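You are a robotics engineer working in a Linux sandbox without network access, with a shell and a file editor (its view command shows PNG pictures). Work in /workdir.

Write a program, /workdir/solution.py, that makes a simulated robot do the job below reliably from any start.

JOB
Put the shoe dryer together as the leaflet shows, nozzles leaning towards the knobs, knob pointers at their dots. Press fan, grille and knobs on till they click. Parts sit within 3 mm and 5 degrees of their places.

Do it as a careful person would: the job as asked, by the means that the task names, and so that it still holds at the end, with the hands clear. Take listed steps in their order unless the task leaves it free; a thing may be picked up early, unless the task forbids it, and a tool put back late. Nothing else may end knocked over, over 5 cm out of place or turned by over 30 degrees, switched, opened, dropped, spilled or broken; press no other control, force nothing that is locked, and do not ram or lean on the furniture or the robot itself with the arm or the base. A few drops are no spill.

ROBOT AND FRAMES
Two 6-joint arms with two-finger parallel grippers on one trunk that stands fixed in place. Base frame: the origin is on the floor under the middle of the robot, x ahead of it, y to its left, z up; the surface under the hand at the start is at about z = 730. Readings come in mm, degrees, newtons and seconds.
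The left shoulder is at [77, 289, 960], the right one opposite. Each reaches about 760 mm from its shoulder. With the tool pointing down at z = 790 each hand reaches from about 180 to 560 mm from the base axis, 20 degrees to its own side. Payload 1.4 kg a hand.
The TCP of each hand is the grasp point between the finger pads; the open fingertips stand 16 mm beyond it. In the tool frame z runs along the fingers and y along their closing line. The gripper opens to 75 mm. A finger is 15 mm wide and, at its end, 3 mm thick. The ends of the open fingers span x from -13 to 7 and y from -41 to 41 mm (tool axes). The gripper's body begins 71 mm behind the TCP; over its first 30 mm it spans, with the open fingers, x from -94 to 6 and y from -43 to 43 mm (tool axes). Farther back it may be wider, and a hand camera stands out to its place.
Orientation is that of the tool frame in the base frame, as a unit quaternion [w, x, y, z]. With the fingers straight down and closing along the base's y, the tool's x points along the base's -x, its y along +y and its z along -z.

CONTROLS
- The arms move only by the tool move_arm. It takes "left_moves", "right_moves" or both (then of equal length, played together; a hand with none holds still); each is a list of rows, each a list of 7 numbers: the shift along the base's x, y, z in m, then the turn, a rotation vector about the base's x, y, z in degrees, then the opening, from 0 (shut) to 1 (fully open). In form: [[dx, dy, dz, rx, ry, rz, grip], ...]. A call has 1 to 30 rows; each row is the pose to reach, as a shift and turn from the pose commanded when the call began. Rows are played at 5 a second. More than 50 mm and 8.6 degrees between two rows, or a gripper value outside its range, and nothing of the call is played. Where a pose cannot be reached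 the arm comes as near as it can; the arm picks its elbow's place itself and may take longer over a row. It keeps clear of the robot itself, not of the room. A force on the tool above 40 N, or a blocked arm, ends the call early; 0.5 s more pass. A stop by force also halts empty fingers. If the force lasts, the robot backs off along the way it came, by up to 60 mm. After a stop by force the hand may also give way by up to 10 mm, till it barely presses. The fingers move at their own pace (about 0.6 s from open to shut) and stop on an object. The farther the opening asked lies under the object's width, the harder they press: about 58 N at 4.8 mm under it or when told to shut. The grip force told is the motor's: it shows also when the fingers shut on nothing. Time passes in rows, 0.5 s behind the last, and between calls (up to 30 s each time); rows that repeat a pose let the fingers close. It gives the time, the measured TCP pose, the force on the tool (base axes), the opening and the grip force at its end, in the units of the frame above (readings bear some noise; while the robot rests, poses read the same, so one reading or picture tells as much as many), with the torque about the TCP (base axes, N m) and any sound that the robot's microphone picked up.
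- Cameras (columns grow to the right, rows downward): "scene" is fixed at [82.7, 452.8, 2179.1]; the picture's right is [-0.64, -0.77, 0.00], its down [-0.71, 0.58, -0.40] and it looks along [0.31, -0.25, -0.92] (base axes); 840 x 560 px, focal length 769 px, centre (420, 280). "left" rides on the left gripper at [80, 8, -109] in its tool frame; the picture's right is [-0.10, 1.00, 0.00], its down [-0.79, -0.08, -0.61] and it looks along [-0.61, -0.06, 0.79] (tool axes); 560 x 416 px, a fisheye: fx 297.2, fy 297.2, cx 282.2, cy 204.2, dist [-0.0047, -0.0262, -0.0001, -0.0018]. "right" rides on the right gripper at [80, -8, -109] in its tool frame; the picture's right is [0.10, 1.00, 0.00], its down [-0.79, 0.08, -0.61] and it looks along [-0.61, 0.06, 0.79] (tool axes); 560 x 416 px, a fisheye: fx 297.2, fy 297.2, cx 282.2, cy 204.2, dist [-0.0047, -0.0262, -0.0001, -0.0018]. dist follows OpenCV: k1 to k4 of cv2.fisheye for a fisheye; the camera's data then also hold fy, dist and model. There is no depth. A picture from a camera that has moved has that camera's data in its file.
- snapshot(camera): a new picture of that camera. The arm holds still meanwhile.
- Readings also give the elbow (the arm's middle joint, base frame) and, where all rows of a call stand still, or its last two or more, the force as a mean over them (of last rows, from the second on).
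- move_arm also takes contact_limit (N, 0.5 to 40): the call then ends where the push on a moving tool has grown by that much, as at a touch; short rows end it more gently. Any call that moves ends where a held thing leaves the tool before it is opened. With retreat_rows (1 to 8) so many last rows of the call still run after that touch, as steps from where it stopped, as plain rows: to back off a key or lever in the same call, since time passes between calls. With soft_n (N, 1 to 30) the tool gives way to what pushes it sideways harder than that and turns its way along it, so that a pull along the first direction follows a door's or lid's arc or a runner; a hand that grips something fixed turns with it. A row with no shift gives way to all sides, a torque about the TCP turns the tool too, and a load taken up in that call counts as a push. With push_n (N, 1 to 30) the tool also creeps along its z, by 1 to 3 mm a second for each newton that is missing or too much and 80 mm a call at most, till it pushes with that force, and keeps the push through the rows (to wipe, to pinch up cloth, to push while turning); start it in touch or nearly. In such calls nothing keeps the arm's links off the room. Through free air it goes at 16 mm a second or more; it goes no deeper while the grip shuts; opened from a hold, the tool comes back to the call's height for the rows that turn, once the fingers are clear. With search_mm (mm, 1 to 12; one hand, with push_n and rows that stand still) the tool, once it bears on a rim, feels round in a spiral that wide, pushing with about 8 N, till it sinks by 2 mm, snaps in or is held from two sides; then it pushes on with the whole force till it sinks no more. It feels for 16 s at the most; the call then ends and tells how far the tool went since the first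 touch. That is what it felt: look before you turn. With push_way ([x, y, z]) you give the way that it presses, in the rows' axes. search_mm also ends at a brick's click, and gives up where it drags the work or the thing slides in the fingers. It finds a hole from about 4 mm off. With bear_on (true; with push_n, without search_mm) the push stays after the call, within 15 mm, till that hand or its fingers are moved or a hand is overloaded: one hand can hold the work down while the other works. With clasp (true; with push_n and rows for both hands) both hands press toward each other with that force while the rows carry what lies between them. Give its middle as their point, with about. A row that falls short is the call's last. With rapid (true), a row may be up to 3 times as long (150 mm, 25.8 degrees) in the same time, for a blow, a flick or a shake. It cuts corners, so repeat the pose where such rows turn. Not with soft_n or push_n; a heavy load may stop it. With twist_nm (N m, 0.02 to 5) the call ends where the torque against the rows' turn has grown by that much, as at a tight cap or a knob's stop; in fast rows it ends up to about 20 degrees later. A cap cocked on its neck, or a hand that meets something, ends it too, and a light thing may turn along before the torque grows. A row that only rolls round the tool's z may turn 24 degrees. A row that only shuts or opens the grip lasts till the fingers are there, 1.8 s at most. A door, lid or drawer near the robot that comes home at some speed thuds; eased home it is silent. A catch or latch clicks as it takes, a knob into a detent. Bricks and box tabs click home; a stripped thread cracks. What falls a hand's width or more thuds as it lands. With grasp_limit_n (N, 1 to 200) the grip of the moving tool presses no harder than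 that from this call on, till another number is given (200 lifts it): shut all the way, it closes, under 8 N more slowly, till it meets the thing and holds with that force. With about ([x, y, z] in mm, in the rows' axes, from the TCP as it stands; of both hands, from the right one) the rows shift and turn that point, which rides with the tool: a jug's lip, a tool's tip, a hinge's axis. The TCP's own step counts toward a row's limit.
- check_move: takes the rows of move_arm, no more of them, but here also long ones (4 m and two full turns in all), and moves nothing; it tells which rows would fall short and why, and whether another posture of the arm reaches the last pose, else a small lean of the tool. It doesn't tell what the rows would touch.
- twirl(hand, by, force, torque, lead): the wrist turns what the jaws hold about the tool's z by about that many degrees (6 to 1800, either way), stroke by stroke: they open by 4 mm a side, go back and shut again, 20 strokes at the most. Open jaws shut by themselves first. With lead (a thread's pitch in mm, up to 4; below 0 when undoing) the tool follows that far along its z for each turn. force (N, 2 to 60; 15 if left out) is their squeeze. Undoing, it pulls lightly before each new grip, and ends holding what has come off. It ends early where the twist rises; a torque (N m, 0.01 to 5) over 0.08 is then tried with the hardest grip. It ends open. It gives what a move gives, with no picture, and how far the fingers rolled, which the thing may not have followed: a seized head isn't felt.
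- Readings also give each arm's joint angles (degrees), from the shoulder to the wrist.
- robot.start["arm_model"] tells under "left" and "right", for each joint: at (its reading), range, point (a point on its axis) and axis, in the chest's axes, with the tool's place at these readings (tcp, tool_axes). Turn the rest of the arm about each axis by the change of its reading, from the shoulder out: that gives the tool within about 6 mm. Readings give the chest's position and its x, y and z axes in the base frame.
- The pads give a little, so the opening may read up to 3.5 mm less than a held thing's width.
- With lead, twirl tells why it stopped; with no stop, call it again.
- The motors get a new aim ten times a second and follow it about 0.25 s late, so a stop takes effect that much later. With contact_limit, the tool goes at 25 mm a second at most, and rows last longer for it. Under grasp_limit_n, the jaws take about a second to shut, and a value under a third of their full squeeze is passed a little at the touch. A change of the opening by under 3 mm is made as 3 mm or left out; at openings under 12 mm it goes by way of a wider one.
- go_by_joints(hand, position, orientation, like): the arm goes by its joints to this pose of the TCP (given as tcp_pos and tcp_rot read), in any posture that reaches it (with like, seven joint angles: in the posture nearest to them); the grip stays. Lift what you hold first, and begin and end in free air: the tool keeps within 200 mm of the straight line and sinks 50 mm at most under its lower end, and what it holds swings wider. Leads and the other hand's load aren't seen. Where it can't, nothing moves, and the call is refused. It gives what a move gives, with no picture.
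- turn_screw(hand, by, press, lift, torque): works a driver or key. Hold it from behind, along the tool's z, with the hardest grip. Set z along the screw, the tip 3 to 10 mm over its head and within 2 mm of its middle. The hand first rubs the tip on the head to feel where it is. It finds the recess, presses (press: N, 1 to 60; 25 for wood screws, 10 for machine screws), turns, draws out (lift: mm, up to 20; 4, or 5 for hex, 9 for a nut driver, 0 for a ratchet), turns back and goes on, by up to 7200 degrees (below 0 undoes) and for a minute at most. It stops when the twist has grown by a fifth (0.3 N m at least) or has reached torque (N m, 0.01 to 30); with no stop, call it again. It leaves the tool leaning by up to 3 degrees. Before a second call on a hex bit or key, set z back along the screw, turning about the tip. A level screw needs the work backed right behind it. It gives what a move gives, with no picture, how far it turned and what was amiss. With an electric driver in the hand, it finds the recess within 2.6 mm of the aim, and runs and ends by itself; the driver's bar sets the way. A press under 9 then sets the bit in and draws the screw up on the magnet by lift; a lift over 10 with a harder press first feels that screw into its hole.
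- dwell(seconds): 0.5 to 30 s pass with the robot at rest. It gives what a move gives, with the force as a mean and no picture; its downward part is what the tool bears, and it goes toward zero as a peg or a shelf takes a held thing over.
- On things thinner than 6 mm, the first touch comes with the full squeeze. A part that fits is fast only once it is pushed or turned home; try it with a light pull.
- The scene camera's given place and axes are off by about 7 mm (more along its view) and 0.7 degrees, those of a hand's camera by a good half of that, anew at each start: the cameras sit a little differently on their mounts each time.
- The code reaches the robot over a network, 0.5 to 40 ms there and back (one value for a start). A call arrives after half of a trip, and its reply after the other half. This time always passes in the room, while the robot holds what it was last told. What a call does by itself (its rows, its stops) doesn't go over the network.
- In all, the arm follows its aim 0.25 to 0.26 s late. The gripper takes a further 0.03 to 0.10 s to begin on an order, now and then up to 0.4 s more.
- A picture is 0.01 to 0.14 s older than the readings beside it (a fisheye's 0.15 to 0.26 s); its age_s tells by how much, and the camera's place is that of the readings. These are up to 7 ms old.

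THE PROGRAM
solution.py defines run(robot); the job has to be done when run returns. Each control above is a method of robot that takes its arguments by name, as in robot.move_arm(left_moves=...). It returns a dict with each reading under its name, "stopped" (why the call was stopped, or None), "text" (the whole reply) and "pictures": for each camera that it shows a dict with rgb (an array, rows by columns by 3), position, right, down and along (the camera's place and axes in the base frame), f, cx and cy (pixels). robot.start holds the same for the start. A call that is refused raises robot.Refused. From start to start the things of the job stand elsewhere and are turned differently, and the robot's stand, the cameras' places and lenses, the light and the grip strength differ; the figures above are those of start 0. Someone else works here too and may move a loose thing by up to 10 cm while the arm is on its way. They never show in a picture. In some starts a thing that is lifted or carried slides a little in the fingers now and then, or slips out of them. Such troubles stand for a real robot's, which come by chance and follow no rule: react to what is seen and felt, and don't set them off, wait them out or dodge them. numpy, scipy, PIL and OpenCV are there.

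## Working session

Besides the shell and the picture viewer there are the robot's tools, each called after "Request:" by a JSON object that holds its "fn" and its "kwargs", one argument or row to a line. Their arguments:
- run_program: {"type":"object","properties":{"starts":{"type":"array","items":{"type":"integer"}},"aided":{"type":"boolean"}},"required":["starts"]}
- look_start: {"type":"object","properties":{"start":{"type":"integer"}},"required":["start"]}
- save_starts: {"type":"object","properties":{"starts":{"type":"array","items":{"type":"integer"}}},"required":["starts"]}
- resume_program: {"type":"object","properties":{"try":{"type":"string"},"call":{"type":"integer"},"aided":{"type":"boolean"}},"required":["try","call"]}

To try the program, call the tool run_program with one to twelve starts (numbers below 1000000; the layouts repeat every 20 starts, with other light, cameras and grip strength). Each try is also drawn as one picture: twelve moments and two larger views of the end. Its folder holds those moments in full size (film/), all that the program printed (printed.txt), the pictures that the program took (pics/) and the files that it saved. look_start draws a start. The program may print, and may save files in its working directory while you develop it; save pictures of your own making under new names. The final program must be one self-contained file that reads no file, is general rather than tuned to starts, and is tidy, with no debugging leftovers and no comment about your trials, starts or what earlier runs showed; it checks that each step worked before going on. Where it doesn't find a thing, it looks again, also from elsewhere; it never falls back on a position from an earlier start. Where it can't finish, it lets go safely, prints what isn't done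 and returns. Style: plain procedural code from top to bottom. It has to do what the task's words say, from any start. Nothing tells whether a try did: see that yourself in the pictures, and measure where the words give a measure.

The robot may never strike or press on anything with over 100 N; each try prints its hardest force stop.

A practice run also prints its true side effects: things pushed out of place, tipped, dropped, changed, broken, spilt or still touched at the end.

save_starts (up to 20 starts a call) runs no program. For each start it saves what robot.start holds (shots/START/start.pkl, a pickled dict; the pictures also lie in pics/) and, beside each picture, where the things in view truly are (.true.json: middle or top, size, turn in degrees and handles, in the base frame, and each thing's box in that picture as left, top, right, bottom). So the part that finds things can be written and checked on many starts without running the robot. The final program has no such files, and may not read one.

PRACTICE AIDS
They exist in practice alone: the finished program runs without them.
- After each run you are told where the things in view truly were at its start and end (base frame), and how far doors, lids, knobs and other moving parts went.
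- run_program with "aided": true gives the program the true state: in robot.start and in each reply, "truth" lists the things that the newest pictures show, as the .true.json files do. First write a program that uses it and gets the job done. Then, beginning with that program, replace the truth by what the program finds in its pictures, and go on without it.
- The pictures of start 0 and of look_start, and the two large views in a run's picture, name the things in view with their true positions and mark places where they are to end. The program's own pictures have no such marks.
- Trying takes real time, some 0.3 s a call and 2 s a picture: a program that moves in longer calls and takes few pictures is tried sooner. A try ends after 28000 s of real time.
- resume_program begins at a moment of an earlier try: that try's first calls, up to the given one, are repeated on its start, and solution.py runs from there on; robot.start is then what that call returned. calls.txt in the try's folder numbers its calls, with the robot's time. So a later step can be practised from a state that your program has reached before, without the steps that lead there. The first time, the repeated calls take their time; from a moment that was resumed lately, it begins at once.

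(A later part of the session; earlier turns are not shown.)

View /workdir/tmp/v.png

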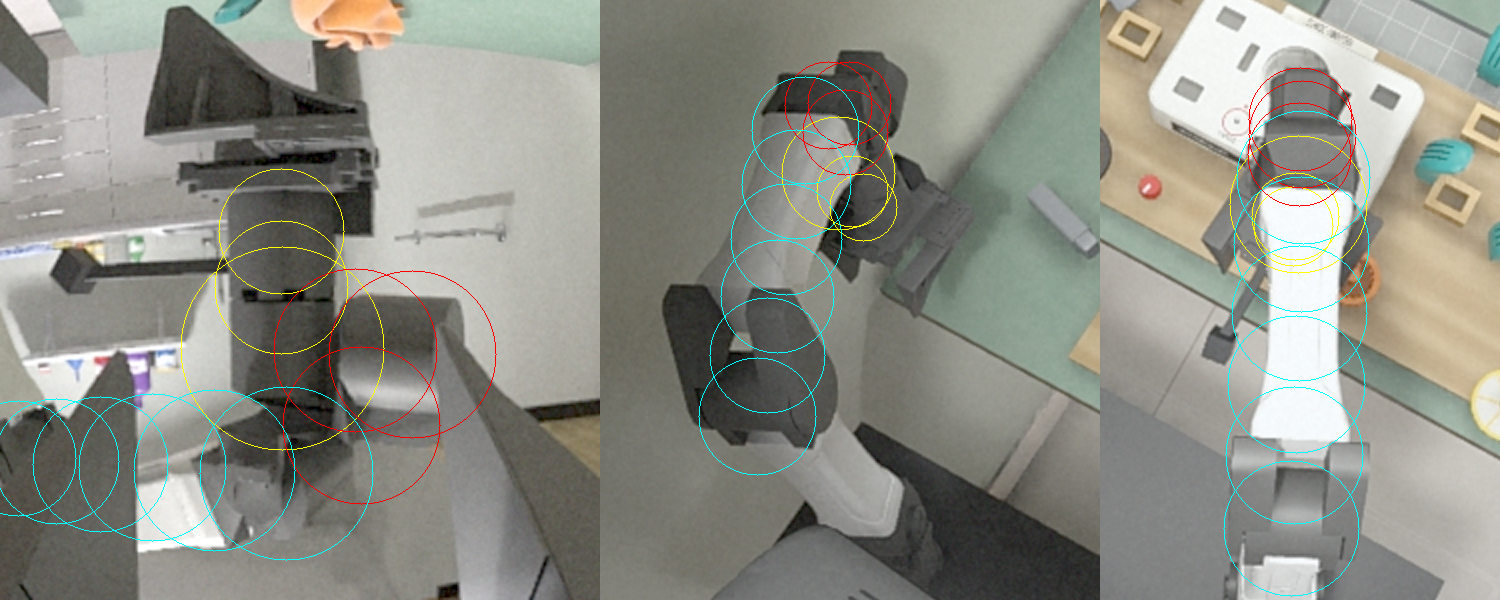

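```bash
cd /workdir; ls; wc src/*.py; cat ed.py
```

```text
__pycache__
ba.py
ba1.py
ba2.py
build.py
cal6.py
dev.py
dyn1.py
e1.py
e2.py
e3.py
ed.py
exp_peck.py
exp_search.py
exp_wall.py
full_run.py
geo1.py
kin1.py
kin2.py
kin3.py
lib0.py
mont.py
pics
rec.py
runs
shape1.py
shape2.py
shape3.py
shots
sil.py
sm.py
solution.py
src
start0
stub.py
survey_run.py
t1.py
t10.py
t11.py
t12.py
t13.py
t14.py
t15.py
t16.py
t17.py
t18.py
t19.py
t2.py
t20.py
t21.py
t22.py
t23.py
t24.py
t25.py
t26.py
t27.py
t28.py
t29.py
t3.py
t30.py
t31.py
t32.py
t33.py
t34.py
t35.py
t36.py
t37.py
t38.py
t39.py
t4.py
t40.py
t41.py
t42.py
t43.py
t44.py
t45.py
t46.py
t47.py
t48.py
t49.py
t5.py
t50.py
t51.py
t6.py
t7.py
t8.py
t9.py
tmp
tv.py
    99    522   3684 src/m01_geometry.py
   101    651   5083 src/m02_camera.py
   112    841   6021 src/m03_kit.py
   248   1539  12662 src/m04_arm.py
   120    880   6553 src/m05_shapes.py
   213   1316  10410 src/m06_travel.py
   380   2737  21565 src/m07_seeing.py
   366   2645  20705 src/m08_planning.py
   204   1223  10624 src/m09_finding.py
   236   1443  11552 src/m10_handling.py
   147    861   7100 src/m11_job.py
  2226  14658 115959 total
"""dev: small replace helper"""
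import glob
def rep(mod,old,new):
    f=glob.glob(f'/workdir/src/{mod}*.py')[0];s=open(f).read()
    assert s.count(old)==1,(mod,s.count(old),old[:60])
    open(f,'w').write(s.replace(old,new))
def func(mod,name,new):
    f=glob.glob(f'/workdir/src/{mod}*.py')[0];s=open(f).read()
    a=s.index(f'\ndef {name}(')+1;lines=s[a:].split('\n');n=1
    while n<len(lines) and (not lines[n] or lines[n][0] in ' )'):n+=1
    while not lines[n-1].strip():n-=1
    b=a+len('\n'.join(lines[:n]))
    s=s[:a]+new.strip('\n')+s[b:] if new.strip() else s[:a]+s[b:].lstrip('\n')
    open(f,'w').write(s)
```

```bash
cd /workdir; cat src/m11_job.py
```

```text
# ---------------------------------------------------------------- the job

EASY = 3.5


def spare_parts(world, kind=None):
    return [part for part in world['parts'] if 'home' not in part and kind in (None, part['kind'])]


def first_of(moves):
    return next((move for move in moves if move is not None), None)


def carry_out(world, move):
    """Slide a part, or take it and put it down again: at its goal or, where that fails, at a spare place."""
    if 'step' in move:
        return slide(world, move)
    arm, part, goal = move['arm'], move['part'], move['goal']
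    note('MOVE', None, part['kind'], None, arm['name'], middle_of(part), part['pose'][Z, Z], 'to', move['to']['pose'][:3, 3], move['to']['pose'][Z, Z], 'skew', move['skew'], 'slant', move['slant'], len(move['chain']), len(getattr(world['robot'], 'log', [])), time.time() - world['t0'])  # DBG
    if not take(world, move):
        return
    for _ in range(4):
        if put(world, move):
            views = [look(world, arm)]
            if not move['last']:
                part['detours'] = part.get('detours', 0) + 1
                find_again(world, part, views)
            elif check_seat(world, part, move['to'], views) or goal['clicks']:
                part['home'] = goal['part'] = move['to']
            return
        note('NOT PUT', None, part['kind'], None)  # DBG
        if not still_held(world, arm):
            return
        if move['last']:
            goal.setdefault('missed by ' + arm['name'], []).append(move['last grasp'])
        check_load(world, arm)
        move = plan_moves(world, part, goal, True)[1] or move
    put_back(world, arm, move)


def put_back(world, arm, move):
    """Lower the held part onto a free spot of the board, as it is held, and let it go there."""
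    part = arm['held']
    solids = obstacles(world, arm, [part])
    spots = [place(shift(*spot['pose'][:2, 3]) @ rot(Z, yaw) @ set_down(part['kind'], frame(part['pose'][:3, :3], 0)))
             for spot in spare_places('grille', solids, world['random']) for yaw in range(-90, 91, 30)]
    tools = np.array([spot['pose'] for spot in spots]) @ inv(arm['in hand'])
    room = np.minimum(joint_room(arm, tools), joint_room(arm, shift(z=LIFT) @ tools))
    room[room > 0] = np.minimum(room[room > 0], arm_clearance(arm, joints_for(arm, tools[room > 0]), load_spheres(arm), solids) + 9)
    if not any(put(world, dict(move, to=spots[k])) for k in np.argsort(-room)[:4] if still_held(world, arm)):
        let_go(world, arm, move)
    find_again(world, part)


def next_move(world, kind, places):
    """The first move towards the first of the places, with the parts shared out among them in the easiest way."""
    parts = spare_parts(world, kind)
    plans = [[plan_moves(world, part, goal, False) for part in parts] for goal in places[:len(parts)]]
    chosen = linear_sum_assignment([[min(cost, 2 * EASY) for cost, _ in row] for row in plans])[1][0]
    cost, move = plans[0][chosen]
    for part in parts[chosen:] + parts[:chosen]:
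        if cost < EASY or (move is not None and part is not parts[chosen]):
            break
        cost, move = min([(cost, move), plan_moves(world, part, places[0], True)], key=lambda plan: plan[0])
    note('plan', None, kind, None, cost, [c for c, _ in plans[0]])  # DBG
    return move


def clearing_move(world, kind, goal):
    """A move that gets another part out of the way of one of this kind; None if there is none."""
    goals = {kind: places[-1] for kind, places in leaflet_steps()}
    for part in spare_parts(world, kind):
        near = sorted(spare_parts(world), key=lambda other: norm(middle_of(other) - middle_of(part)))[1:4]
        near = [other for other in near if norm(middle_of(other) - middle_of(part)) < 160]
        keep_free = [solid(*middle_of(part)[:2], 130, 130, TABLE, 0, 130)]
        for without in [[other] for other in near] + [near] * (len(near) > 1):
            if plan_moves(world, part, goal, True, without=without)[1] is not None:
                for other in without:
                    move = plan_moves(world, other, goals[other['kind']], True, True, keep_free)[1]
                    if move is not None:
                        return move
    return None


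def early_move(world, part, goal, built, gone):
    """A move for a part that would be hard to take once these solids are built and those parts gone; else None."""
    if cost_to_take(world, part, part['pose'], SKEWS[:1], built, gone) < 1.5:
        return None
    now, later = cost_to_take(world, part, part['pose'], SKEWS), cost_to_take(world, part, part['pose'], SKEWS, built, gone)
    move = plan_moves(world, part, goal, True, True, built)[1] if later > now + 0.7 else None
    return move or (plan_slide(world, part, goal) if later == np.inf else None)


def fetch_early(world, steps):
    """Move to spare places those parts that the growing dryer would bar the way to."""
    built, gone = [], []
    for kind, places in steps:
        built += [body for goal in places[:-1] for body in moved(goal['pose'], SHAPES[kind]['solids'])]
        for _ in range(3 * len(places)):
            move = first_of(early_move(world, part, places[-1], built, gone) for part in spare_parts(world, kind))
            if move is None:
                break
            note('early', None, kind, None, middle_of(move['part']))  # DBG
            carry_out(world, move)
        built += moved(places[-1]['pose'], SHAPES[kind]['solids'])
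        gone += spare_parts(world, kind)


def fill_places(world, kind, places):
    """Fit parts of a kind into the places, one after the other. True if all are filled."""
    for _ in range(10 * len(places)):
        empty = [goal for goal in places if 'part' not in goal]
        if empty and not spare_parts(world, kind):
            look_for_missing(world)
        if not empty or not spare_parts(world, kind):
            break
        move = (next_move(world, kind, empty) or first_of(plan_slide(world, part, empty[0]) for part in spare_parts(world, kind))
                or clearing_move(world, kind, empty[0]))
        if move is None:
            note('NO PLAN', None, kind, None)  # DBG
            for part in spare_parts(world, kind):
                find_again(world, part)
            if 'looked again' in empty[0]:
                break
            empty[0]['looked again'] = True
        else:
            carry_out(world, move)
    return all('part' in goal for goal in places)


def assemble(world):
    """Go through the leaflet's steps; gives the kinds of parts that are not fitted."""
    steps = leaflet_steps()
    for k, (kind, places) in enumerate(steps):
        if k == 0 or kind == 'long duct':
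            fetch_early(world, steps[k:])
        if not fill_places(world, kind, places):
            return [kind for kind, _ in steps[k:]]
    return []


def run(robot):
    world = new_world(robot)
    left_out = assemble(world) if survey(world) else list(SHAPES)
    for arm in world['arms']:
        park(world, arm)
    print('Not fitted: ' + ', '.join(left_out) if left_out else 'The shoe dryer is put together.')
```

```bash
cd /workdir; cat src/m10_handling.py
```

```text
# ---------------------------------------------------------------- taking and putting

HOVER = 4
FEELING_FORCE = 4
ENTERED = 2.6
ASTRAY = 9
SLIDING_FORCE = 4


def load_pose(arm):
    return tool_now(arm) @ arm['in hand']


def still_held(world, arm):
    """Whether the fingers still have their part; if not, it is looked for below them."""
    if arm['held'] is not None and arm['width'] < 5:
        part, arm['held'] = arm['held'], None
        note('LOST', None, part['kind'], None, load_pose(arm)[:3, 3])  # DBG
        forget(world, part)
        straight(world, arm, shift(z=30) @ tool_now(arm))
        look_for_missing(world, load_pose(arm)[:3, 3])
    return arm['held'] is not None


def let_go(world, arm, move):
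    """Loosen the fingers, so that the part comes to rest between them, then open them and draw the hand back."""
    for opening in (arm['width'] + 6, max(move['room'], arm['width'] + 12)):
        set_opening(world, arm, opening)
    arm['held'] = None
    straight(world, arm, tool_now(arm) @ shift(z=-move['back']), 8)


def take(world, move):
    """Pick a part up. True if it is in the fingers."""
    arm, part, grasp = move['arm'], move['part'], move['grasp']
    use_arm(world, arm)
    set_opening(world, arm, move['gape'])
    tool = part['pose'] @ grasp @ move['skewing']
    if travel(world, arm, joints_for(arm, tool @ shift(z=-move['back']))):
        if not check_part(world, arm, part):
            return False
        tool = part['pose'] @ grasp @ move['skewing']
        if straight(world, arm, tool @ shift(z=-9), 9) and settle(world, arm, tool, -tool[:3, Z], 0.8):
            x, _, z, _, pitch, _ = gap(PAD, inv(tool_now(arm)) @ tool @ PAD)
            set_opening(world, arm, 0)
            note('shut', None, part['kind'], None, arm['width'], move['width'], [x, z, pitch], arm['force'])  # DBG
            if -6.5 < arm['width'] - move['width'] < 5:
                arm['held'], arm['in hand'] = part, PAD @ shift(x, 0, z) @ rot(Y, pitch) @ inv(PAD) @ inv(grasp)
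                straight(world, arm, shift(z=lift_from(part['pose'])) @ tool, 6)
                if still_held(world, arm):
                    check_load(world, arm)
                return arm['held'] is part
            part.setdefault('bad grasps', []).append(grasp)
        set_opening(world, arm, move['gape'])
        straight(world, arm, tool @ shift(z=-move['back']))
    note('MISSED', None, part['kind'], None)  # DBG
    part.setdefault('missed by ' + arm['name'], []).append(tool)
    find_again(world, part)
    return False


def slide(world, move):
    """Press a fingertip on a part and draw it along the ground."""
    arm, part, step = move['arm'], move['part'], move['step']
    note('SLIDE', None, part['kind'], None, arm['name'], middle_of(part), step, move['tool'][:3, Z], len(getattr(world['robot'], 'log', [])))  # DBG
    use_arm(world, arm)
    set_opening(world, arm, 0)
    before = middle_of(part)
    if not travel(world, arm, joints_for(arm, shift(z=LIFT) @ move['tool'])) or not check_part(world, arm, part):
        return
    tool = shift(*middle_of(part) - before) @ move['tool']
    if straight(world, arm, shift(z=4) @ tool, 6):
        shares = np.concatenate([np.zeros(5), np.linspace(0, 1, int(norm(step) / 4) + 2), np.ones(2)])
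        tools = shift(*np.outer(shares, step).T) @ tool
        forces = SLIDING_FORCE * (np.outer(shares > 0, 0.5 * unit(step)) - np.outer(np.minimum(np.arange(len(shares)) / 4, 1), UP))
        path = [joints + leaning(arm, joints, force, at[:3, 3]) for joints, force, at in zip(joints_near(arm, tools), forces, tools)]
        if all(play(world, arm, path[first:first + 30], first > 0) for first in range(0, len(path), 30)):
            part['pose'] = shift(*step) @ part['pose']
        note('slid', None, part['kind'], None, gap(tools[-1], tool_now(arm)), arm['force'])  # DBG
    straight(world, arm, shift(z=LIFT) @ tool_now(arm), 6)
    find_again(world, part)


def bear(world, arm, pose, force, heading=(0, 0, 0), rows=4):
    """Send the held part to a pose, leaning so that it bears there with this force (N).

    heading: the way that it is to move, against which the joints' friction is made up for.
    """
    tool = pose @ inv(arm['in hand'])
    joints = joints_near(arm, tool)
    ahead = np.clip((joints_near(arm, shift(*np.multiply(4, heading)) @ tool) - joints) / 0.3, -1, 1)
    aim = joints + leaning(arm, joints, force, pose[:3, 3]) + SLACK * ahead
    return play(world, arm, np.linspace(arm['aim'], aim, rows + 1)[1:], True) and arm['width'] > 5


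def ease_off(world, arm):
    bear(world, arm, load_pose(arm), 0 * UP)


def has_sunk(depths):
    return depths[-1] > np.median(depths[:max(len(depths) // 3, 1)]) + ENTERED


def feel_in(world, arm, spot, strokes):
    """Slide the held part to and fro on the rim till it sinks, and follow it down. Gives its depths on the way."""
    rim, centre, drag = spot['pose'][Z, 3] + spot['depth'], np.zeros(3), 0.3 * FEELING_FORCE
    depths, end, idle = [rim - load_pose(arm)[Z, 3]], np.zeros(3), 0
    while depths[-1] < spot['depth'] - 1.8 and len(depths) < strokes + 9:
        sunk = has_sunk(depths)
        if idle > (strokes if abs(depths[0]) < ENTERED and not sunk else 4):
            break
        angle = np.radians(204 * len(depths) + 7 * strokes)
        way = np.array([np.cos(angle), np.sin(angle), 0])
        follows = not idle and (sunk or depths[-1] > ENTERED)
        aim = shift(*centre[:2], max(spot['depth'] - (depths[-1] + 6 if sunk or follows else depths[0] + 1), -1)) @ spot['pose']
        if follows:
            going = bear(world, arm, aim, -FEELING_FORCE * UP, -UP, 3)
        else:
            radius = 1.5 if sunk else min(2.05 + 0.15 * len(depths), 4.2)
            going = bear(world, arm, shift(*radius * way) @ aim, drag * way - FEELING_FORCE * UP, way, 5)
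            last, end = end, gap(spot['pose'], load_pose(arm))[:3] * [1, 1, 0]
            if idle and not sunk:
                centre = np.clip(centre - 0.15 * (last + end), -3.5, 3.5)
                drag = np.clip(drag + 0.08 * (radius - (end - last) @ way / 2), 0, 0.5 * FEELING_FORCE)
        depths.append(rim - load_pose(arm)[Z, 3])
        note('  stroke', None, len(depths), None, depths[-1], gap(spot['pose'], load_pose(arm))[[0, 1, 3, 4]], arm['force'], drag, centre[:2])  # DBG
        idle = 0 if has_sunk(depths) and depths[-1] > max(depths[:-1]) + 0.8 else idle + 1
        if not going or norm(end) > ASTRAY:
            break
    return depths


def hover(world, arm, spot, height):
    """Hold the part so high above a place, going by pictures of both. False if the arm is stopped."""
    for _ in range(2):
        check_load(world, arm)
        tool = shift(z=spot['depth'] + height) @ spot['pose'] @ inv(arm['in hand'])
        far = norm(gap(tool_now(arm), tool)) > 12
        if joint_room(arm, tool) < 0 or (far and not straight(world, arm, shift(z=6) @ tool, 6)) or not settle(world, arm, tool):
            return False
    return True


def correct_depth(arm, higher):
    """The held part was felt to be so much higher than thought: shift it along the line of sight, as no picture can."""
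    sight = unit(carry(arm['in hand'], SHAPES[arm['held']['kind']]['middle']) - arm['mount'][:3, 3])
    rise = (tool_now(arm)[:3, :3] @ sight)[Z]
    note('correct', None, arm['held']['kind'], None, higher, rise)  # DBG
    arm['in hand'] = shift(*sight * higher * rise / max(rise ** 2, 0.3)) @ arm['in hand']


def insert(world, arm, spot):
    """Get the held part into its hole or onto its shaft. True if it went in."""
    for strokes in (10, 16, 17, 18, 19):
        if not hover(world, arm, spot, HOVER):
            return False
        on_rim = shift(z=spot['depth'] - 1) @ spot['pose']
        bear(world, arm, on_rim, 0 * UP, -UP, 3)
        bear(world, arm, on_rim, -FEELING_FORCE * UP, -UP, 3)
        note('landed', None, arm['held']['kind'], None, gap(on_rim, load_pose(arm)), arm['force'])  # DBG
        if load_pose(arm)[Z, 3] > on_rim[Z, 3] - 4:
            look(world, arm)
            note('loaded', None, arm['held']['kind'], None, gap(on_rim, load_pose(arm)))  # DBG
        depths = feel_in(world, arm, spot, strokes)
        beside = norm(gap(spot['pose'], load_pose(arm))[:2]) > ASTRAY or depths[-1] > spot['depth'] + 7
        if arm['width'] > 5 and not beside and (has_sunk(depths) or depths[-1] > max(spot['depth'] - 3, 3.5)):
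            return True
        ease_off(world, arm)
        if arm['width'] < 5 or not straight(world, arm, shift(z=12 + max(depths[-1], 0)) @ tool_now(arm), 4):
            return False
        if not beside and abs(np.median(depths)) > 1.5:
            correct_depth(arm, np.clip(np.median(depths), -6, 6))
    return False


def set_pointer(world, arm, spot):
    """Turn the knob on its shaft till the pointer shows at its dot. True if it does."""
    for _ in range(5):
        check_load(world, arm)
        error = gap(spot['pose'], load_pose(arm))[5]
        note('pointer', None, arm['held']['kind'], None, error, arm['held']['pointer seen'])  # DBG
        if arm['held']['pointer seen'] and abs(error) < 1.5:
            return True
        bear(world, arm, spot['pose'] @ rot(Z, -0.3 * np.sign(error)), -2 * UP, rows=3 + int(abs(error) / 5))
    return False


def press_home(world, arm, spot):
    """Press the held part down, harder and harder, till it clicks. True if it did."""
    for hardest in (26, 29, 31):
        for force in range(8, 41, 3):
            if 'snap' in world['heard'] or arm['force'][Z] > hardest - 1.5 or load_pose(arm)[Z, 3] < spot['pose'][Z, 3] - 12:
                break
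            going = bear(world, arm, spot['pose'], -force * UP, -UP, 3)
            note('  press', None, force, None, gap(spot['pose'], load_pose(arm)), arm['force'], world['heard'])  # DBG
            if not going:
                break
        bear(world, arm, spot['pose'], 0 * UP, rows=8)
        if 'snap' in world['heard']:
            return True
        grip_anew(world, arm, spot)
        if arm['held']['kind'].endswith('knob') and not set_pointer(world, arm, spot):
            break
    return False


def grip_anew(world, arm, spot):
    """Loosen the fingers, so that the part rights itself in its place, and grip it there."""
    ease_off(world, arm)
    set_opening(world, arm, arm['width'] + 9)
    settle(world, arm, shift(z=1) @ spot['pose'] @ inv(arm['in hand']), within=0.8)
    set_opening(world, arm, 0)


def put(world, move):
    """Bring the held part to its place and let it go there. False if it is still in the fingers, or lost."""
    arm, part, spot = move['arm'], move['part'], move['to']
    above = shift(z=max(lift_from(spot['pose']), spot['depth'] + 18)) @ spot['pose'] @ inv(arm['in hand'])
    if joint_room(arm, above) < 0 or not travel(world, arm, joints_for(arm, above)):
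        return False
    world['heard'] = []
    if spot['depth']:
        done = insert(world, arm, spot)
        if done and spot['clicks']:
            if load_pose(arm)[Z, 3] > spot['pose'][Z, 3] + 3.5:
                grip_anew(world, arm, spot)
            done = (not part['kind'].endswith('knob') or set_pointer(world, arm, spot)) and press_home(world, arm, spot)
    else:
        done = hover(world, arm, spot, HOVER) and bear(world, arm, shift(z=-1) @ spot['pose'], -1.5 * UP, -UP)
    if not done:
        straight(world, arm, above, 6)
        return False
    ease_off(world, arm)
    let_go(world, arm, move)
    part.update(pose=spot['rest'], information=spread(3, 3))
    return True
```

```bash
cd /workdir; cat src/m08_planning.py
```

```text
# ---------------------------------------------------------------- ways to hold the parts

BACK_OFF, LIFT = 36, 32
TIP, TIP_HALF = 16, 5.8
PAD = shift(z=8)
HAND_CAMERA = (80, 0, -109)
ALL_ROUND = range(-180, 180, 5)


def grasps_at(seat, yaws, pitches, depths):
    """Tool poses about a seat on the part: the fingertips go so deep past it; pitch lowers the camera's side."""
    return [seat @ rot(Z, yaw) @ rot(Y, -pitch) @ DOWN @ shift(z=depth - TIP)
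            for yaw in yaws for pitch in pitches for depth in depths]


def post_grasps(floor, top):
    """Grasps all round a post, with the fingertips just above the floor that it stands on."""
    poses = []
    for pitch in range(-45, 56, 5):
        tips = floor + 1 + TIP_HALF * abs(np.sin(np.radians(pitch)))
        depth = (top - tips) / 2 / np.cos(np.radians(pitch))
        poses += grasps_at(shift(z=(top + tips) / 2), range(0, 360, 15), [pitch], [depth])
    return poses


def stem_grasps(seats, depths=(-3, 9), yaws=range(0, 360, 90), pitches=ALL_ROUND):
    return [pose for seat in seats for pose in grasps_at(seat, yaws, pitches, depths)]


def finger_contact(points, grasp):
    """The openings to meet the points and to pass them, how wide the pads bear, and how far back they are clear."""
    x, y, z = carry(inv(grasp), points).T
    front, back, inner = (np.interp(-z, -FINGER_Z, sizes) for sizes in (FINGER_FRONT, FINGER_BACK, FINGER_INNER))
    outside = np.max([z - TIP, x - front, back - x], 0)
    halves, centres, spans = [], [], []
    for side in (1, -1):
        reach = np.where(outside < 0, side * y - inner, -99)
        patch = np.column_stack([x, z])[reach > reach.max() - 0.6]
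        halves.append(reach.max())
        centres.append(patch.mean(0))
        spans.append(np.sqrt(patch.var(0).sum()))
    sound = min(halves) > 4 and np.ptp(halves) < 2 and norm(centres[0] - centres[1]) < 6 and centres[0][1] > -8
    between = outside < 0.5
    return sum(halves), 2 * np.abs(y[between]).max(initial=0) + 13, min(spans) * sound, TIP + 16 - z[between].min(initial=0)


def grasp_table(kind, poses, symmetry):
    """Arrays of the sound grasps; those alike but for a turn that leaves the part the same are of one family."""
    shape, poses = SHAPES[kind], np.array(poses)
    turns = rot(Z, np.arange(0, 360, symmetry))[:, None] @ poses
    plain = turns[np.argmax(turns[..., :2, Y] @ [0.97, 0.11] + 0.01 * turns[..., :2, X] @ [0.9, 0.1], 0), np.arange(len(poses))]
    _, first, family = np.unique(np.round(plain.reshape(-1, 16), 2) + 0.0, axis=0, return_index=True, return_inverse=True)
    width, gape, span, back = np.array([finger_contact(shape['skin'], pose) for pose in poses[first]])[family].T
    keep = (span > 1.5) & (gape < 62) & (sphere_clearance(poses, HAND_SPHERES, shape['solids']) > 4)
    sight = unit(carry(poses, [HAND_CAMERA])[:, 0] - shape['middle'])
    end_on = kind.endswith('duct') * np.maximum(1 - norm(sight[:, :2], axis=1) / 0.42, 0)
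    table = {'poses': poses, 'width': width, 'gape': np.ceil(gape / 3) * 3, 'family': family,
             'back': np.maximum(back, BACK_OFF), 'slant': angle_between(poses[:, :3, Z], -UP) / 90,
             'cost': np.log(6.5 / np.clip(span, 1, 6.5)) + back / 150 + 1.5 * end_on}
    return {name: column[keep] for name, column in table.items()}


def all_grasps():
    seats = {kind: [shift(z=z) for z in (8, *np.linspace(31, length - 10, count))]
             for kind, length, count in (('long duct', 103, 5), ('short duct', 78, 4))}
    stem, head = [shift(z=8), shift(z=29)], [shift(x, 0, z) @ rot(Y, -lean) for x, z, lean, *_ in NOZZLE_SECTIONS[2:5]]
    nozzle = (stem_grasps(head) + stem_grasps(stem, yaws=(0, 180))
              + stem_grasps(stem, yaws=(90, 270), pitches=range(55, 306, 5)))
    knob = grasps_at(shift(z=10), range(0, 360, 15), range(-140, 141, 10), (3.5, 6.5))
    poses = {'fan wheel': (post_grasps(14, 25), 15), 'dust filter': (post_grasps(3.2, 13.7), 15),
             'grille': (post_grasps(12.5, 27), 15), 'heat knob': (knob, 360), 'timer knob': (knob, 360),
             'cartridge': (stem_grasps([shift(z=z) for z in (14, 27, 37)], (0, 3.5, 8)), 180),
             'long duct': (stem_grasps(seats['long duct']), 180), 'short duct': (stem_grasps(seats['short duct']), 180),
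             'nozzle': (nozzle, 360)}
    return {kind: grasp_table(kind, *entry) for kind, entry in poses.items()}


GRASPS = all_grasps()
SKEWS = [(np.hypot(1.5 * tilt, twist), PAD @ rot(X, tilt) @ rot(Z, twist) @ inv(PAD))
         for tilt in (0, -10, 10, -20, 20) for twist in (0, -14, 14, -28, 28)]


def gape_for(table, skew):
    return np.minimum(table['gape'] + 3 * (skew // 7), FULL_OPENING)


def lift_from(pose):
    """How far a part is to be raised from this pose to come free."""
    return max(LIFT, 16 - pose[Z, 3]) if distance_to(BASE, pose[:3, 3]) < 0 else LIFT


def grasp_costs(arm, kind, pose, solids, skew=SKEWS[0], among=True):
    """For each grasp of a part at this pose: how tight it is for the arm, from 0 up; infinite if it can't be made."""
    table, own = GRASPS[kind], moved(pose, SHAPES[kind]['solids'])
    tools, gapes = pose @ table['poses'] @ skew[1], gape_for(table, skew[0])
    stations = np.stack([tools, tools @ shift(z=-table['back']), shift(z=lift_from(pose)) @ tools,
                         tools @ shift(z=-table['back'] / 3)])
    use = np.flatnonzero((tools[:, Z, Z] < 0.3) & among)
    room = joint_room(arm, stations[:3, use]).min(0)
    use, ease = use[room > 2], (np.minimum(room[room > 2], 20) / 20) ** 0.5
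    for station in stations[:3]:
        hand = arm_clearance(arm, joints_for(arm, station[use]), HAND_SPHERES, solids, 20)
        use, ease = use[hand > 2], np.minimum(ease, (np.abs(hand) / 20) ** 0.6)[hand > 2]
    solids = around(solids, pose[:3, 3])
    for gape in np.unique(gapes[use]):
        fingers, alike = gripper_spheres(gape)[:-len(HAND_SPHERES)], gapes[use] == gape
        for station in stations:
            tips = sphere_clearance(station[use[alike]], fingers, solids + (own if skew[0] else []), 6)
            ease[alike] = np.minimum(ease[alike], (np.maximum(tips - 0.3, 0) / 5.7) ** 0.35)
            alike &= ease > 0
    costs = np.full(len(tools), np.inf)
    costs[use[ease > 0]] = skew[0] / 25 - np.log(ease[ease > 0])
    return costs


def rough_costs(arm, kind, pose, among):
    """A quick lower bound of grasp_costs, from the arm's reach alone."""
    costs = np.full(len(among), np.inf)
    room = joint_room(arm, pose @ GRASPS[kind]['poses'][among])
    costs[among] = np.where(room > 2, -0.5 * np.log(np.clip(room, 2, 20) / 20), np.inf)
    return costs


# ---------------------------------------------------------------- the places

def place(pose, depth=0, clicks=False, cost=0.0, rest=None):
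    """Where a part is put and how far it goes in there; rest is where it lies once it is let go."""
    return {'pose': pose, 'depth': depth, 'clicks': clicks, 'cost': cost, 'rest': pose if rest is None else rest}


def leaflet_steps():
    """The leaflet's steps in their order: a kind of part and its places."""
    rear, front = SOCKETS[:2], SOCKETS[2:]
    return [('fan wheel', [place(shift(WELL_X, 0, -38.5), 13.5, True)]),
            ('dust filter', [place(shift(WELL_X, 0, -10), 10)]),
            ('grille', [place(shift(WELL_X, 0, -5.8), 5.8, True)]),
            ('cartridge', [place(shift(*at, -28), 28) for at in SLOTS]),
            ('heat knob', [place(shift(*SHAFTS['heat knob'], 0.5), 9.5, True)]),
            ('timer knob', [place(shift(*SHAFTS['timer knob'], 0.5), 9.5, True)]),
            ('long duct', [place(shift(*at, -SPIGOT), SPIGOT) for at in SOCKETS]),
            ('short duct', [place(shift(*at, 103 - 2 * SPIGOT), SPIGOT) for at in rear]),
            ('nozzle', [place(shift(*at, 181 - 3 * SPIGOT), SPIGOT) for at in rear]
             + [place(shift(*at, 103 - 2 * SPIGOT), SPIGOT) for at in front])]


def resting_ways(kind):
    """How a part may be set down on the board: its turn as it is let go, its turn at rest, and the cost."""
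    upright, flat, on_edge = np.eye(4), rot(X, 90), rot(Y, 90)
    if kind.endswith('duct'):
        return [(upright, upright, 0.3), (flat, flat, 0.1), (on_edge, on_edge, 0)]
    if kind.endswith('knob'):
        turns = [rot(Z, yaw) for yaw in range(0, 360, 90)]
        return ([(upright, upright, 0)] + [(rot(Y, 35) @ turn, turn, 0.4) for turn in turns]
                + [(on_edge @ turn, on_edge @ turn, 0.8) for turn in turns])
    if kind == 'nozzle':
        return [(turn, turn, cost) for turn, cost in ((rot(Y, -69), 0.2), (flat, 0.7), (rot(X, -90), 0.7), (upright, 1.5))]
    return [(upright, upright, 0.2)] + [(flat, flat, 0)] * (kind == 'cartridge')


def set_down(kind, turn):
    """The pose of a part so turned, with its middle over the origin and its lowest point on the board."""
    points = carry(turn, SHAPES[kind]['skin'])
    return shift(*-(points.min(0) + points.max(0))[:2] / 2, BOARD - points[:, Z].min()) @ turn


def spare_places(kind, solids, random):
    """Places on the board and in its holders where a part can be put down to take a new grip."""
    x, y = np.mgrid[-165:100:15, -360:361:15].reshape(2, -1)
    spots = np.column_stack([x, y, 0 * x + BOARD + 10])
    room = np.min([distance_to(body, spots) for body in solids if not any(body is ground for ground in GROUND)], 0)
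    room, chosen = np.minimum(room, 75) + random.random(len(room)), []
    while len(chosen) < 10 and room.max() > 28:
        chosen.append(spots[room.argmax()])
        room[norm(spots - chosen[-1], axis=1) < 70] = 0
    yaws = [0] if kind in ('fan wheel', 'dust filter', 'grille') else range(0, 360, 30)
    ways = [(set_down(kind, put), set_down(kind, rest), cost) for put, rest, cost in resting_ways(kind)]
    places = [place(at @ put, cost=cost, rest=at @ rest) for put, rest, cost in ways for x, y, _ in chosen
              for at in shift(x, y) @ rot(Z, np.array(yaws) + random.uniform(0, 30))]
    if kind.endswith('duct') or kind == 'nozzle':
        places += [place(shift(*at, HOLDER_TOP - SPIGOT) @ rot(Z, yaw), SPIGOT, cost=0.2) for at in HOLDERS for yaw in (0, 180)]
    return places


# ---------------------------------------------------------------- planning the moves

def has_room(kind, spot, solids):
    """Whether a part can be lowered into a spare place without meeting anything."""
    poses = shift(z=np.array([spot['depth'] + 6.0, 40, 60])) @ spot['pose']
    return sphere_clearance(poses, SHAPES[kind]['spheres'], solids).min() > 4


def likeness(pose, poses):
    """From 0 to 1: how much each of the tool poses is like the one."""
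    away = gap(pose, poses)
    return np.exp(-(norm(away[:, :3], axis=1) / 25) ** 2 - (norm(away[:, 3:], axis=1) / 20) ** 2)


def taking_costs(world, part, skews, solids):
    """For each arm and grasp: the cost of taking the part where it is, and the skew that gives it."""
    table = GRASPS[part['kind']]
    costs = np.full((len(world['arms']), len(skews), len(table['poses'])), np.inf)
    for k, arm in enumerate(world['arms']):
        if arm['held'] is part:
            away = gap(inv(arm['in hand']) @ PAD, table['poses'] @ PAD)
            away = norm(away[:, :3], axis=1) / 4 + norm(away[:, 3:], axis=1) / 4
            costs[k, 0] = np.where(away < away.min() + 1.5, away - away.min(), np.inf)
        elif not any(other['held'] is part for other in world['arms']):
            costs[k] = [grasp_costs(arm, part['kind'], part['pose'], solids[k], skew) for skew in skews]
        for tool in part.get('missed by ' + arm['name'], []):
            costs[k] += 2.5 * likeness(tool, part['pose'] @ table['poses'])
    return costs.min(1), costs.argmin(1)


def finishing_costs(world, kind, goal, solids):
    """For each arm and grasp: the cost of fitting the part with it; more if it failed before or hides a pointer."""
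    table = GRASPS[kind]
    costs = np.array([grasp_costs(arm, kind, goal['pose'], solids[k]) for k, arm in enumerate(world['arms'])])
    for k, arm in enumerate(world['arms']):
        if kind.endswith('knob'):
            eyes = (table['poses'] @ arm['mount'])[:, :3, 3] - [0, 0, KNOB_OUTLINE[1][1]]
            costs[k] += 8 * np.maximum(0.6 - unit(eyes)[:, Z], 0)
        for grasp in goal.get('missed by ' + arm['name'], []):
            costs[k] += 0.4 + 1.5 * np.exp(-(norm(gap(grasp, table['poses'])[:, 3:], axis=1) / 35) ** 2)
    return costs + table['slant'] ** 2


def family_least(table, costs):
    """For each grasp, the least of the costs (last axis) within its family."""
    least = np.full((table['family'].max() + 1,) + costs.shape[:-1], np.inf)
    np.minimum.at(least, table['family'], np.moveaxis(costs, -1, 0))
    return np.moveaxis(least[table['family']], 0, -1)


def cheapest_chain(table, taking, putting, finishing, aside):
    """The cheapest chain of moves from station 0 to the goal, as its cost and (arm, grasp, station, grasp) of each.

    taking and putting hold costs by station, arm and grasp; the goal counts as station 0 of putting.
    """
    onward, layers = np.where(np.arange(len(taking)) == 0, 0, np.inf), []
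    putting = np.concatenate([finishing[None], putting[1:]])
    for moves_before in (3, 2, 1, 0):
        onward[0] = np.inf if aside and not moves_before else 0
        ends = putting + onward[:, None, None]
        totals = taking + 1 + table['cost'] + family_least(table, ends.min(0))
        layers.append((ends, totals))
        onward = totals.min((1, 2))
    station, chain = 0, []
    for ends, totals in layers[::-1]:
        arm, grasp = np.unravel_index(totals[station].argmin(), totals.shape[1:])
        kin = np.where(table['family'] == table['family'][grasp], ends[:, arm], np.inf)
        station, partner = np.unravel_index(kin.argmin(), kin.shape)
        chain.append((arm, grasp, station, partner))
        if station == 0:
            break
    return onward[0], chain


def plan_moves(world, part, goal, thorough, aside=False, later=(), without=()):
    """The cost of getting a part to its goal, and the first move; thorough also tries skewed grasps and new grips.

    aside: the first move is to a spare place. later: solids that will be in the way after the first move.
    """
    kind, arms, table = part['kind'], world['arms'], dict(GRASPS[part['kind']])
    for grasp in part.get('bad grasps', []):
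        table['cost'] = table['cost'] + 1.5 * likeness(grasp, table['poses'])
    solids = [obstacles(world, arm, [part, *without]) for arm in arms]
    spots = [goal] + (spare_places(kind, solids[0] + list(later), world['random']) if thorough else [])
    skews = SKEWS if thorough else SKEWS[:1]
    taking, putting = np.full((2, len(spots), len(arms), len(table['poses'])), np.inf, np.float32)
    taking[0], skew_of = taking_costs(world, part, skews, solids)
    if np.isinf(taking[0]).all():
        return np.inf, None
    finishing, clear = finishing_costs(world, kind, goal, solids), {}
    for n, spot in list(enumerate(spots))[1:]:
        spot['cost'] += 0.4 * part.get('detours', 0)
        for costs, pose in ((putting, spot['pose']), (taking, spot['rest'])):
            key = np.round(pose[Z], 1).tobytes()
            if key not in clear:
                clear[key] = sphere_clearance(shift(*-pose[:2, 3]) @ pose @ table['poses'], gripper_spheres(45), GROUND) > 0
            same = costs is taking and spot['rest'] is spot['pose']
            costs[n] = putting[n] if same else [rough_costs(arm, kind, pose, clear[key]) for arm in arms]
        putting[n] += spot['cost']
    checked = {0}
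    while True:
        cost, chain = cheapest_chain(table, taking, putting, finishing, aside)
        unchecked = {station for _, _, station, _ in chain} - checked
        if not np.isfinite(cost) or len(checked) > 120:
            return np.inf, None
        if not unchecked:
            break
        for n in unchecked:
            checked.add(n)
            for k, arm in enumerate(arms):
                for costs, pose, more in ((putting, spots[n]['pose'], []), (taking, spots[n]['rest'], list(later))):
                    among = np.isfinite(costs[n, k]) & has_room(kind, spots[n], solids[k] + list(later))
                    costs[n, k] = grasp_costs(arm, kind, pose, solids[k] + more, among=among)
            putting[n] += spots[n]['cost']
    k, grasp, station, partner = chain[0]
    turn = table['poses'][partner] @ inv(table['poses'][grasp])
    skew, skewing = skews[skew_of[k, grasp]]
    return cost, {'part': part, 'arm': arms[k], 'goal': goal, 'last': station == 0, 'skewing': skewing,
                  'chain': [(k, g, spots[n]) for k, g, n, _ in chain], 'checked': len(checked), 'skew': skew, 'slant': table['slant'][grasp] * 90,  # DBG
                  'grasp': table['poses'][grasp], 'last grasp': table['poses'][partner], 'width': table['width'][grasp],
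                  'gape': gape_for(table, skew)[grasp], 'back': table['back'][grasp], 'room': table['gape'][grasp],
                  'to': dict(spots[station], pose=spots[station]['pose'] @ turn, rest=spots[station]['rest'] @ turn)}


def cost_to_take(world, part, pose, skews, more_solids=(), without=()):
    solids = [obstacles(world, arm, [part, *without]) + list(more_solids) for arm in world['arms']]
    return np.min(taking_costs(world, dict(part, pose=pose), skews, solids)[0] + GRASPS[part['kind']]['cost'])


def pressing_tools(part, random, count=3000):
    """Random tool poses with the tips of the shut fingers on top of the part."""
    points = carry(part['pose'], SHAPES[part['kind']]['skin'])
    top = points[points[:, Z] > points[:, Z].max() - 3]
    _, sizes, axes = np.linalg.svd(top - top.mean(0), full_matrices=False)
    tips = top.mean(0) + np.outer(random.uniform(-1, 1, count), axes[0] * sizes[0] / np.sqrt(len(top)))
    turns = (rot(Z, random.uniform(0, 360, count)) @ rot(Y, 180 - random.uniform(0, 62, count))
             @ rot(Z, random.uniform(0, 360, count)))
    tips[:, Z] = top[:, Z].max() + np.abs(turns[:, Z, :2]) @ [TIP_HALF, FINGER_OUTER[0]]
    return shift(*tips.T) @ turns @ shift(z=-TIP)


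def free_slides(world, part):
    """The shifts by which a part can slide over the ground, at most brushing what stands there."""
    solids, steps = obstacles(world, world['arms'][0], [part]), []
    on_board = distance_to(GROUND[1], middle_of(part) * [1, 1, 0] + UP * BOARD) <= 0
    limits = np.add(BOARD_HALF, -10 if on_board else (130, 60))
    lengths = np.arange(0, 321, 5)
    for way in rot(Z, np.arange(0, 360, 10))[:, :3, X]:
        path = shift(*np.outer(lengths, way).T + 3 * UP[:, None]) @ part['pose']
        room = sphere_clearance(path, SHAPES[part['kind']]['spheres'], solids)
        free = np.minimum.accumulate(room) > min(room[0], 0) - 3
        steps += [length * way for length in (20, 40, 70, 105, 150, 220, 320) if free[length // 5]
                  and np.all(np.abs((middle_of(part) + length * way)[:2] - BOARD_MIDDLE) < limits)]
    return steps


def sliding_tool(world, part, step):
    """The arm and the tool's pose that slide a part most easily by this shift; None if no arm can."""
    ways = []
    for arm in world['arms']:
        tools, solids = pressing_tools(part, world['random']), obstacles(world, arm, [part])
        ease = 1 - 0.5 * norm(tools[:, :2, Z], axis=1)
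        for offset in (*np.outer(np.linspace(0, 1, 7), step), LIFT * UP, step + LIFT * UP):
            room = joint_room(arm, shift(*offset) @ tools)
            tools, ease = tools[room > 3], np.minimum(ease, room / 20)[room > 3]
            room = arm_clearance(arm, joints_for(arm, shift(*offset) @ tools), gripper_spheres(0), solids)
            tools, ease = tools[room > 3], np.minimum(ease, room / 12)[room > 3]
        ways += [(ease.max(), arm, tools[ease.argmax()])] if len(tools) else []
    return max(ways, key=lambda way: way[0])[1:] if ways else None


def plan_slide(world, part, goal):
    """How to slide a part, with a fingertip on its top, towards where it can be taken; None if there is no way."""
    steps = free_slides(world, part)
    for skews in (SKEWS[:1], [skew for skew in SKEWS if skew[0] < 22]):
        costs = [cost_to_take(world, part, shift(*step) @ part['pose'], skews) + norm(step) / 150 for step in steps]
        for k in np.argsort(costs)[:min(np.isfinite(costs).sum(), 8)]:
            if plan_moves(world, dict(part, pose=shift(*steps[k]) @ part['pose']), goal, True, without=[part])[1]:
                for step in np.outer([1, 0.6, 0.35, 0.2], steps[k]):
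                    way = sliding_tool(world, part, step) if norm(step) > 19 else None
                    if way is not None:
                        return {'part': part, 'arm': way[0], 'tool': way[1], 'step': step}
    return None
```

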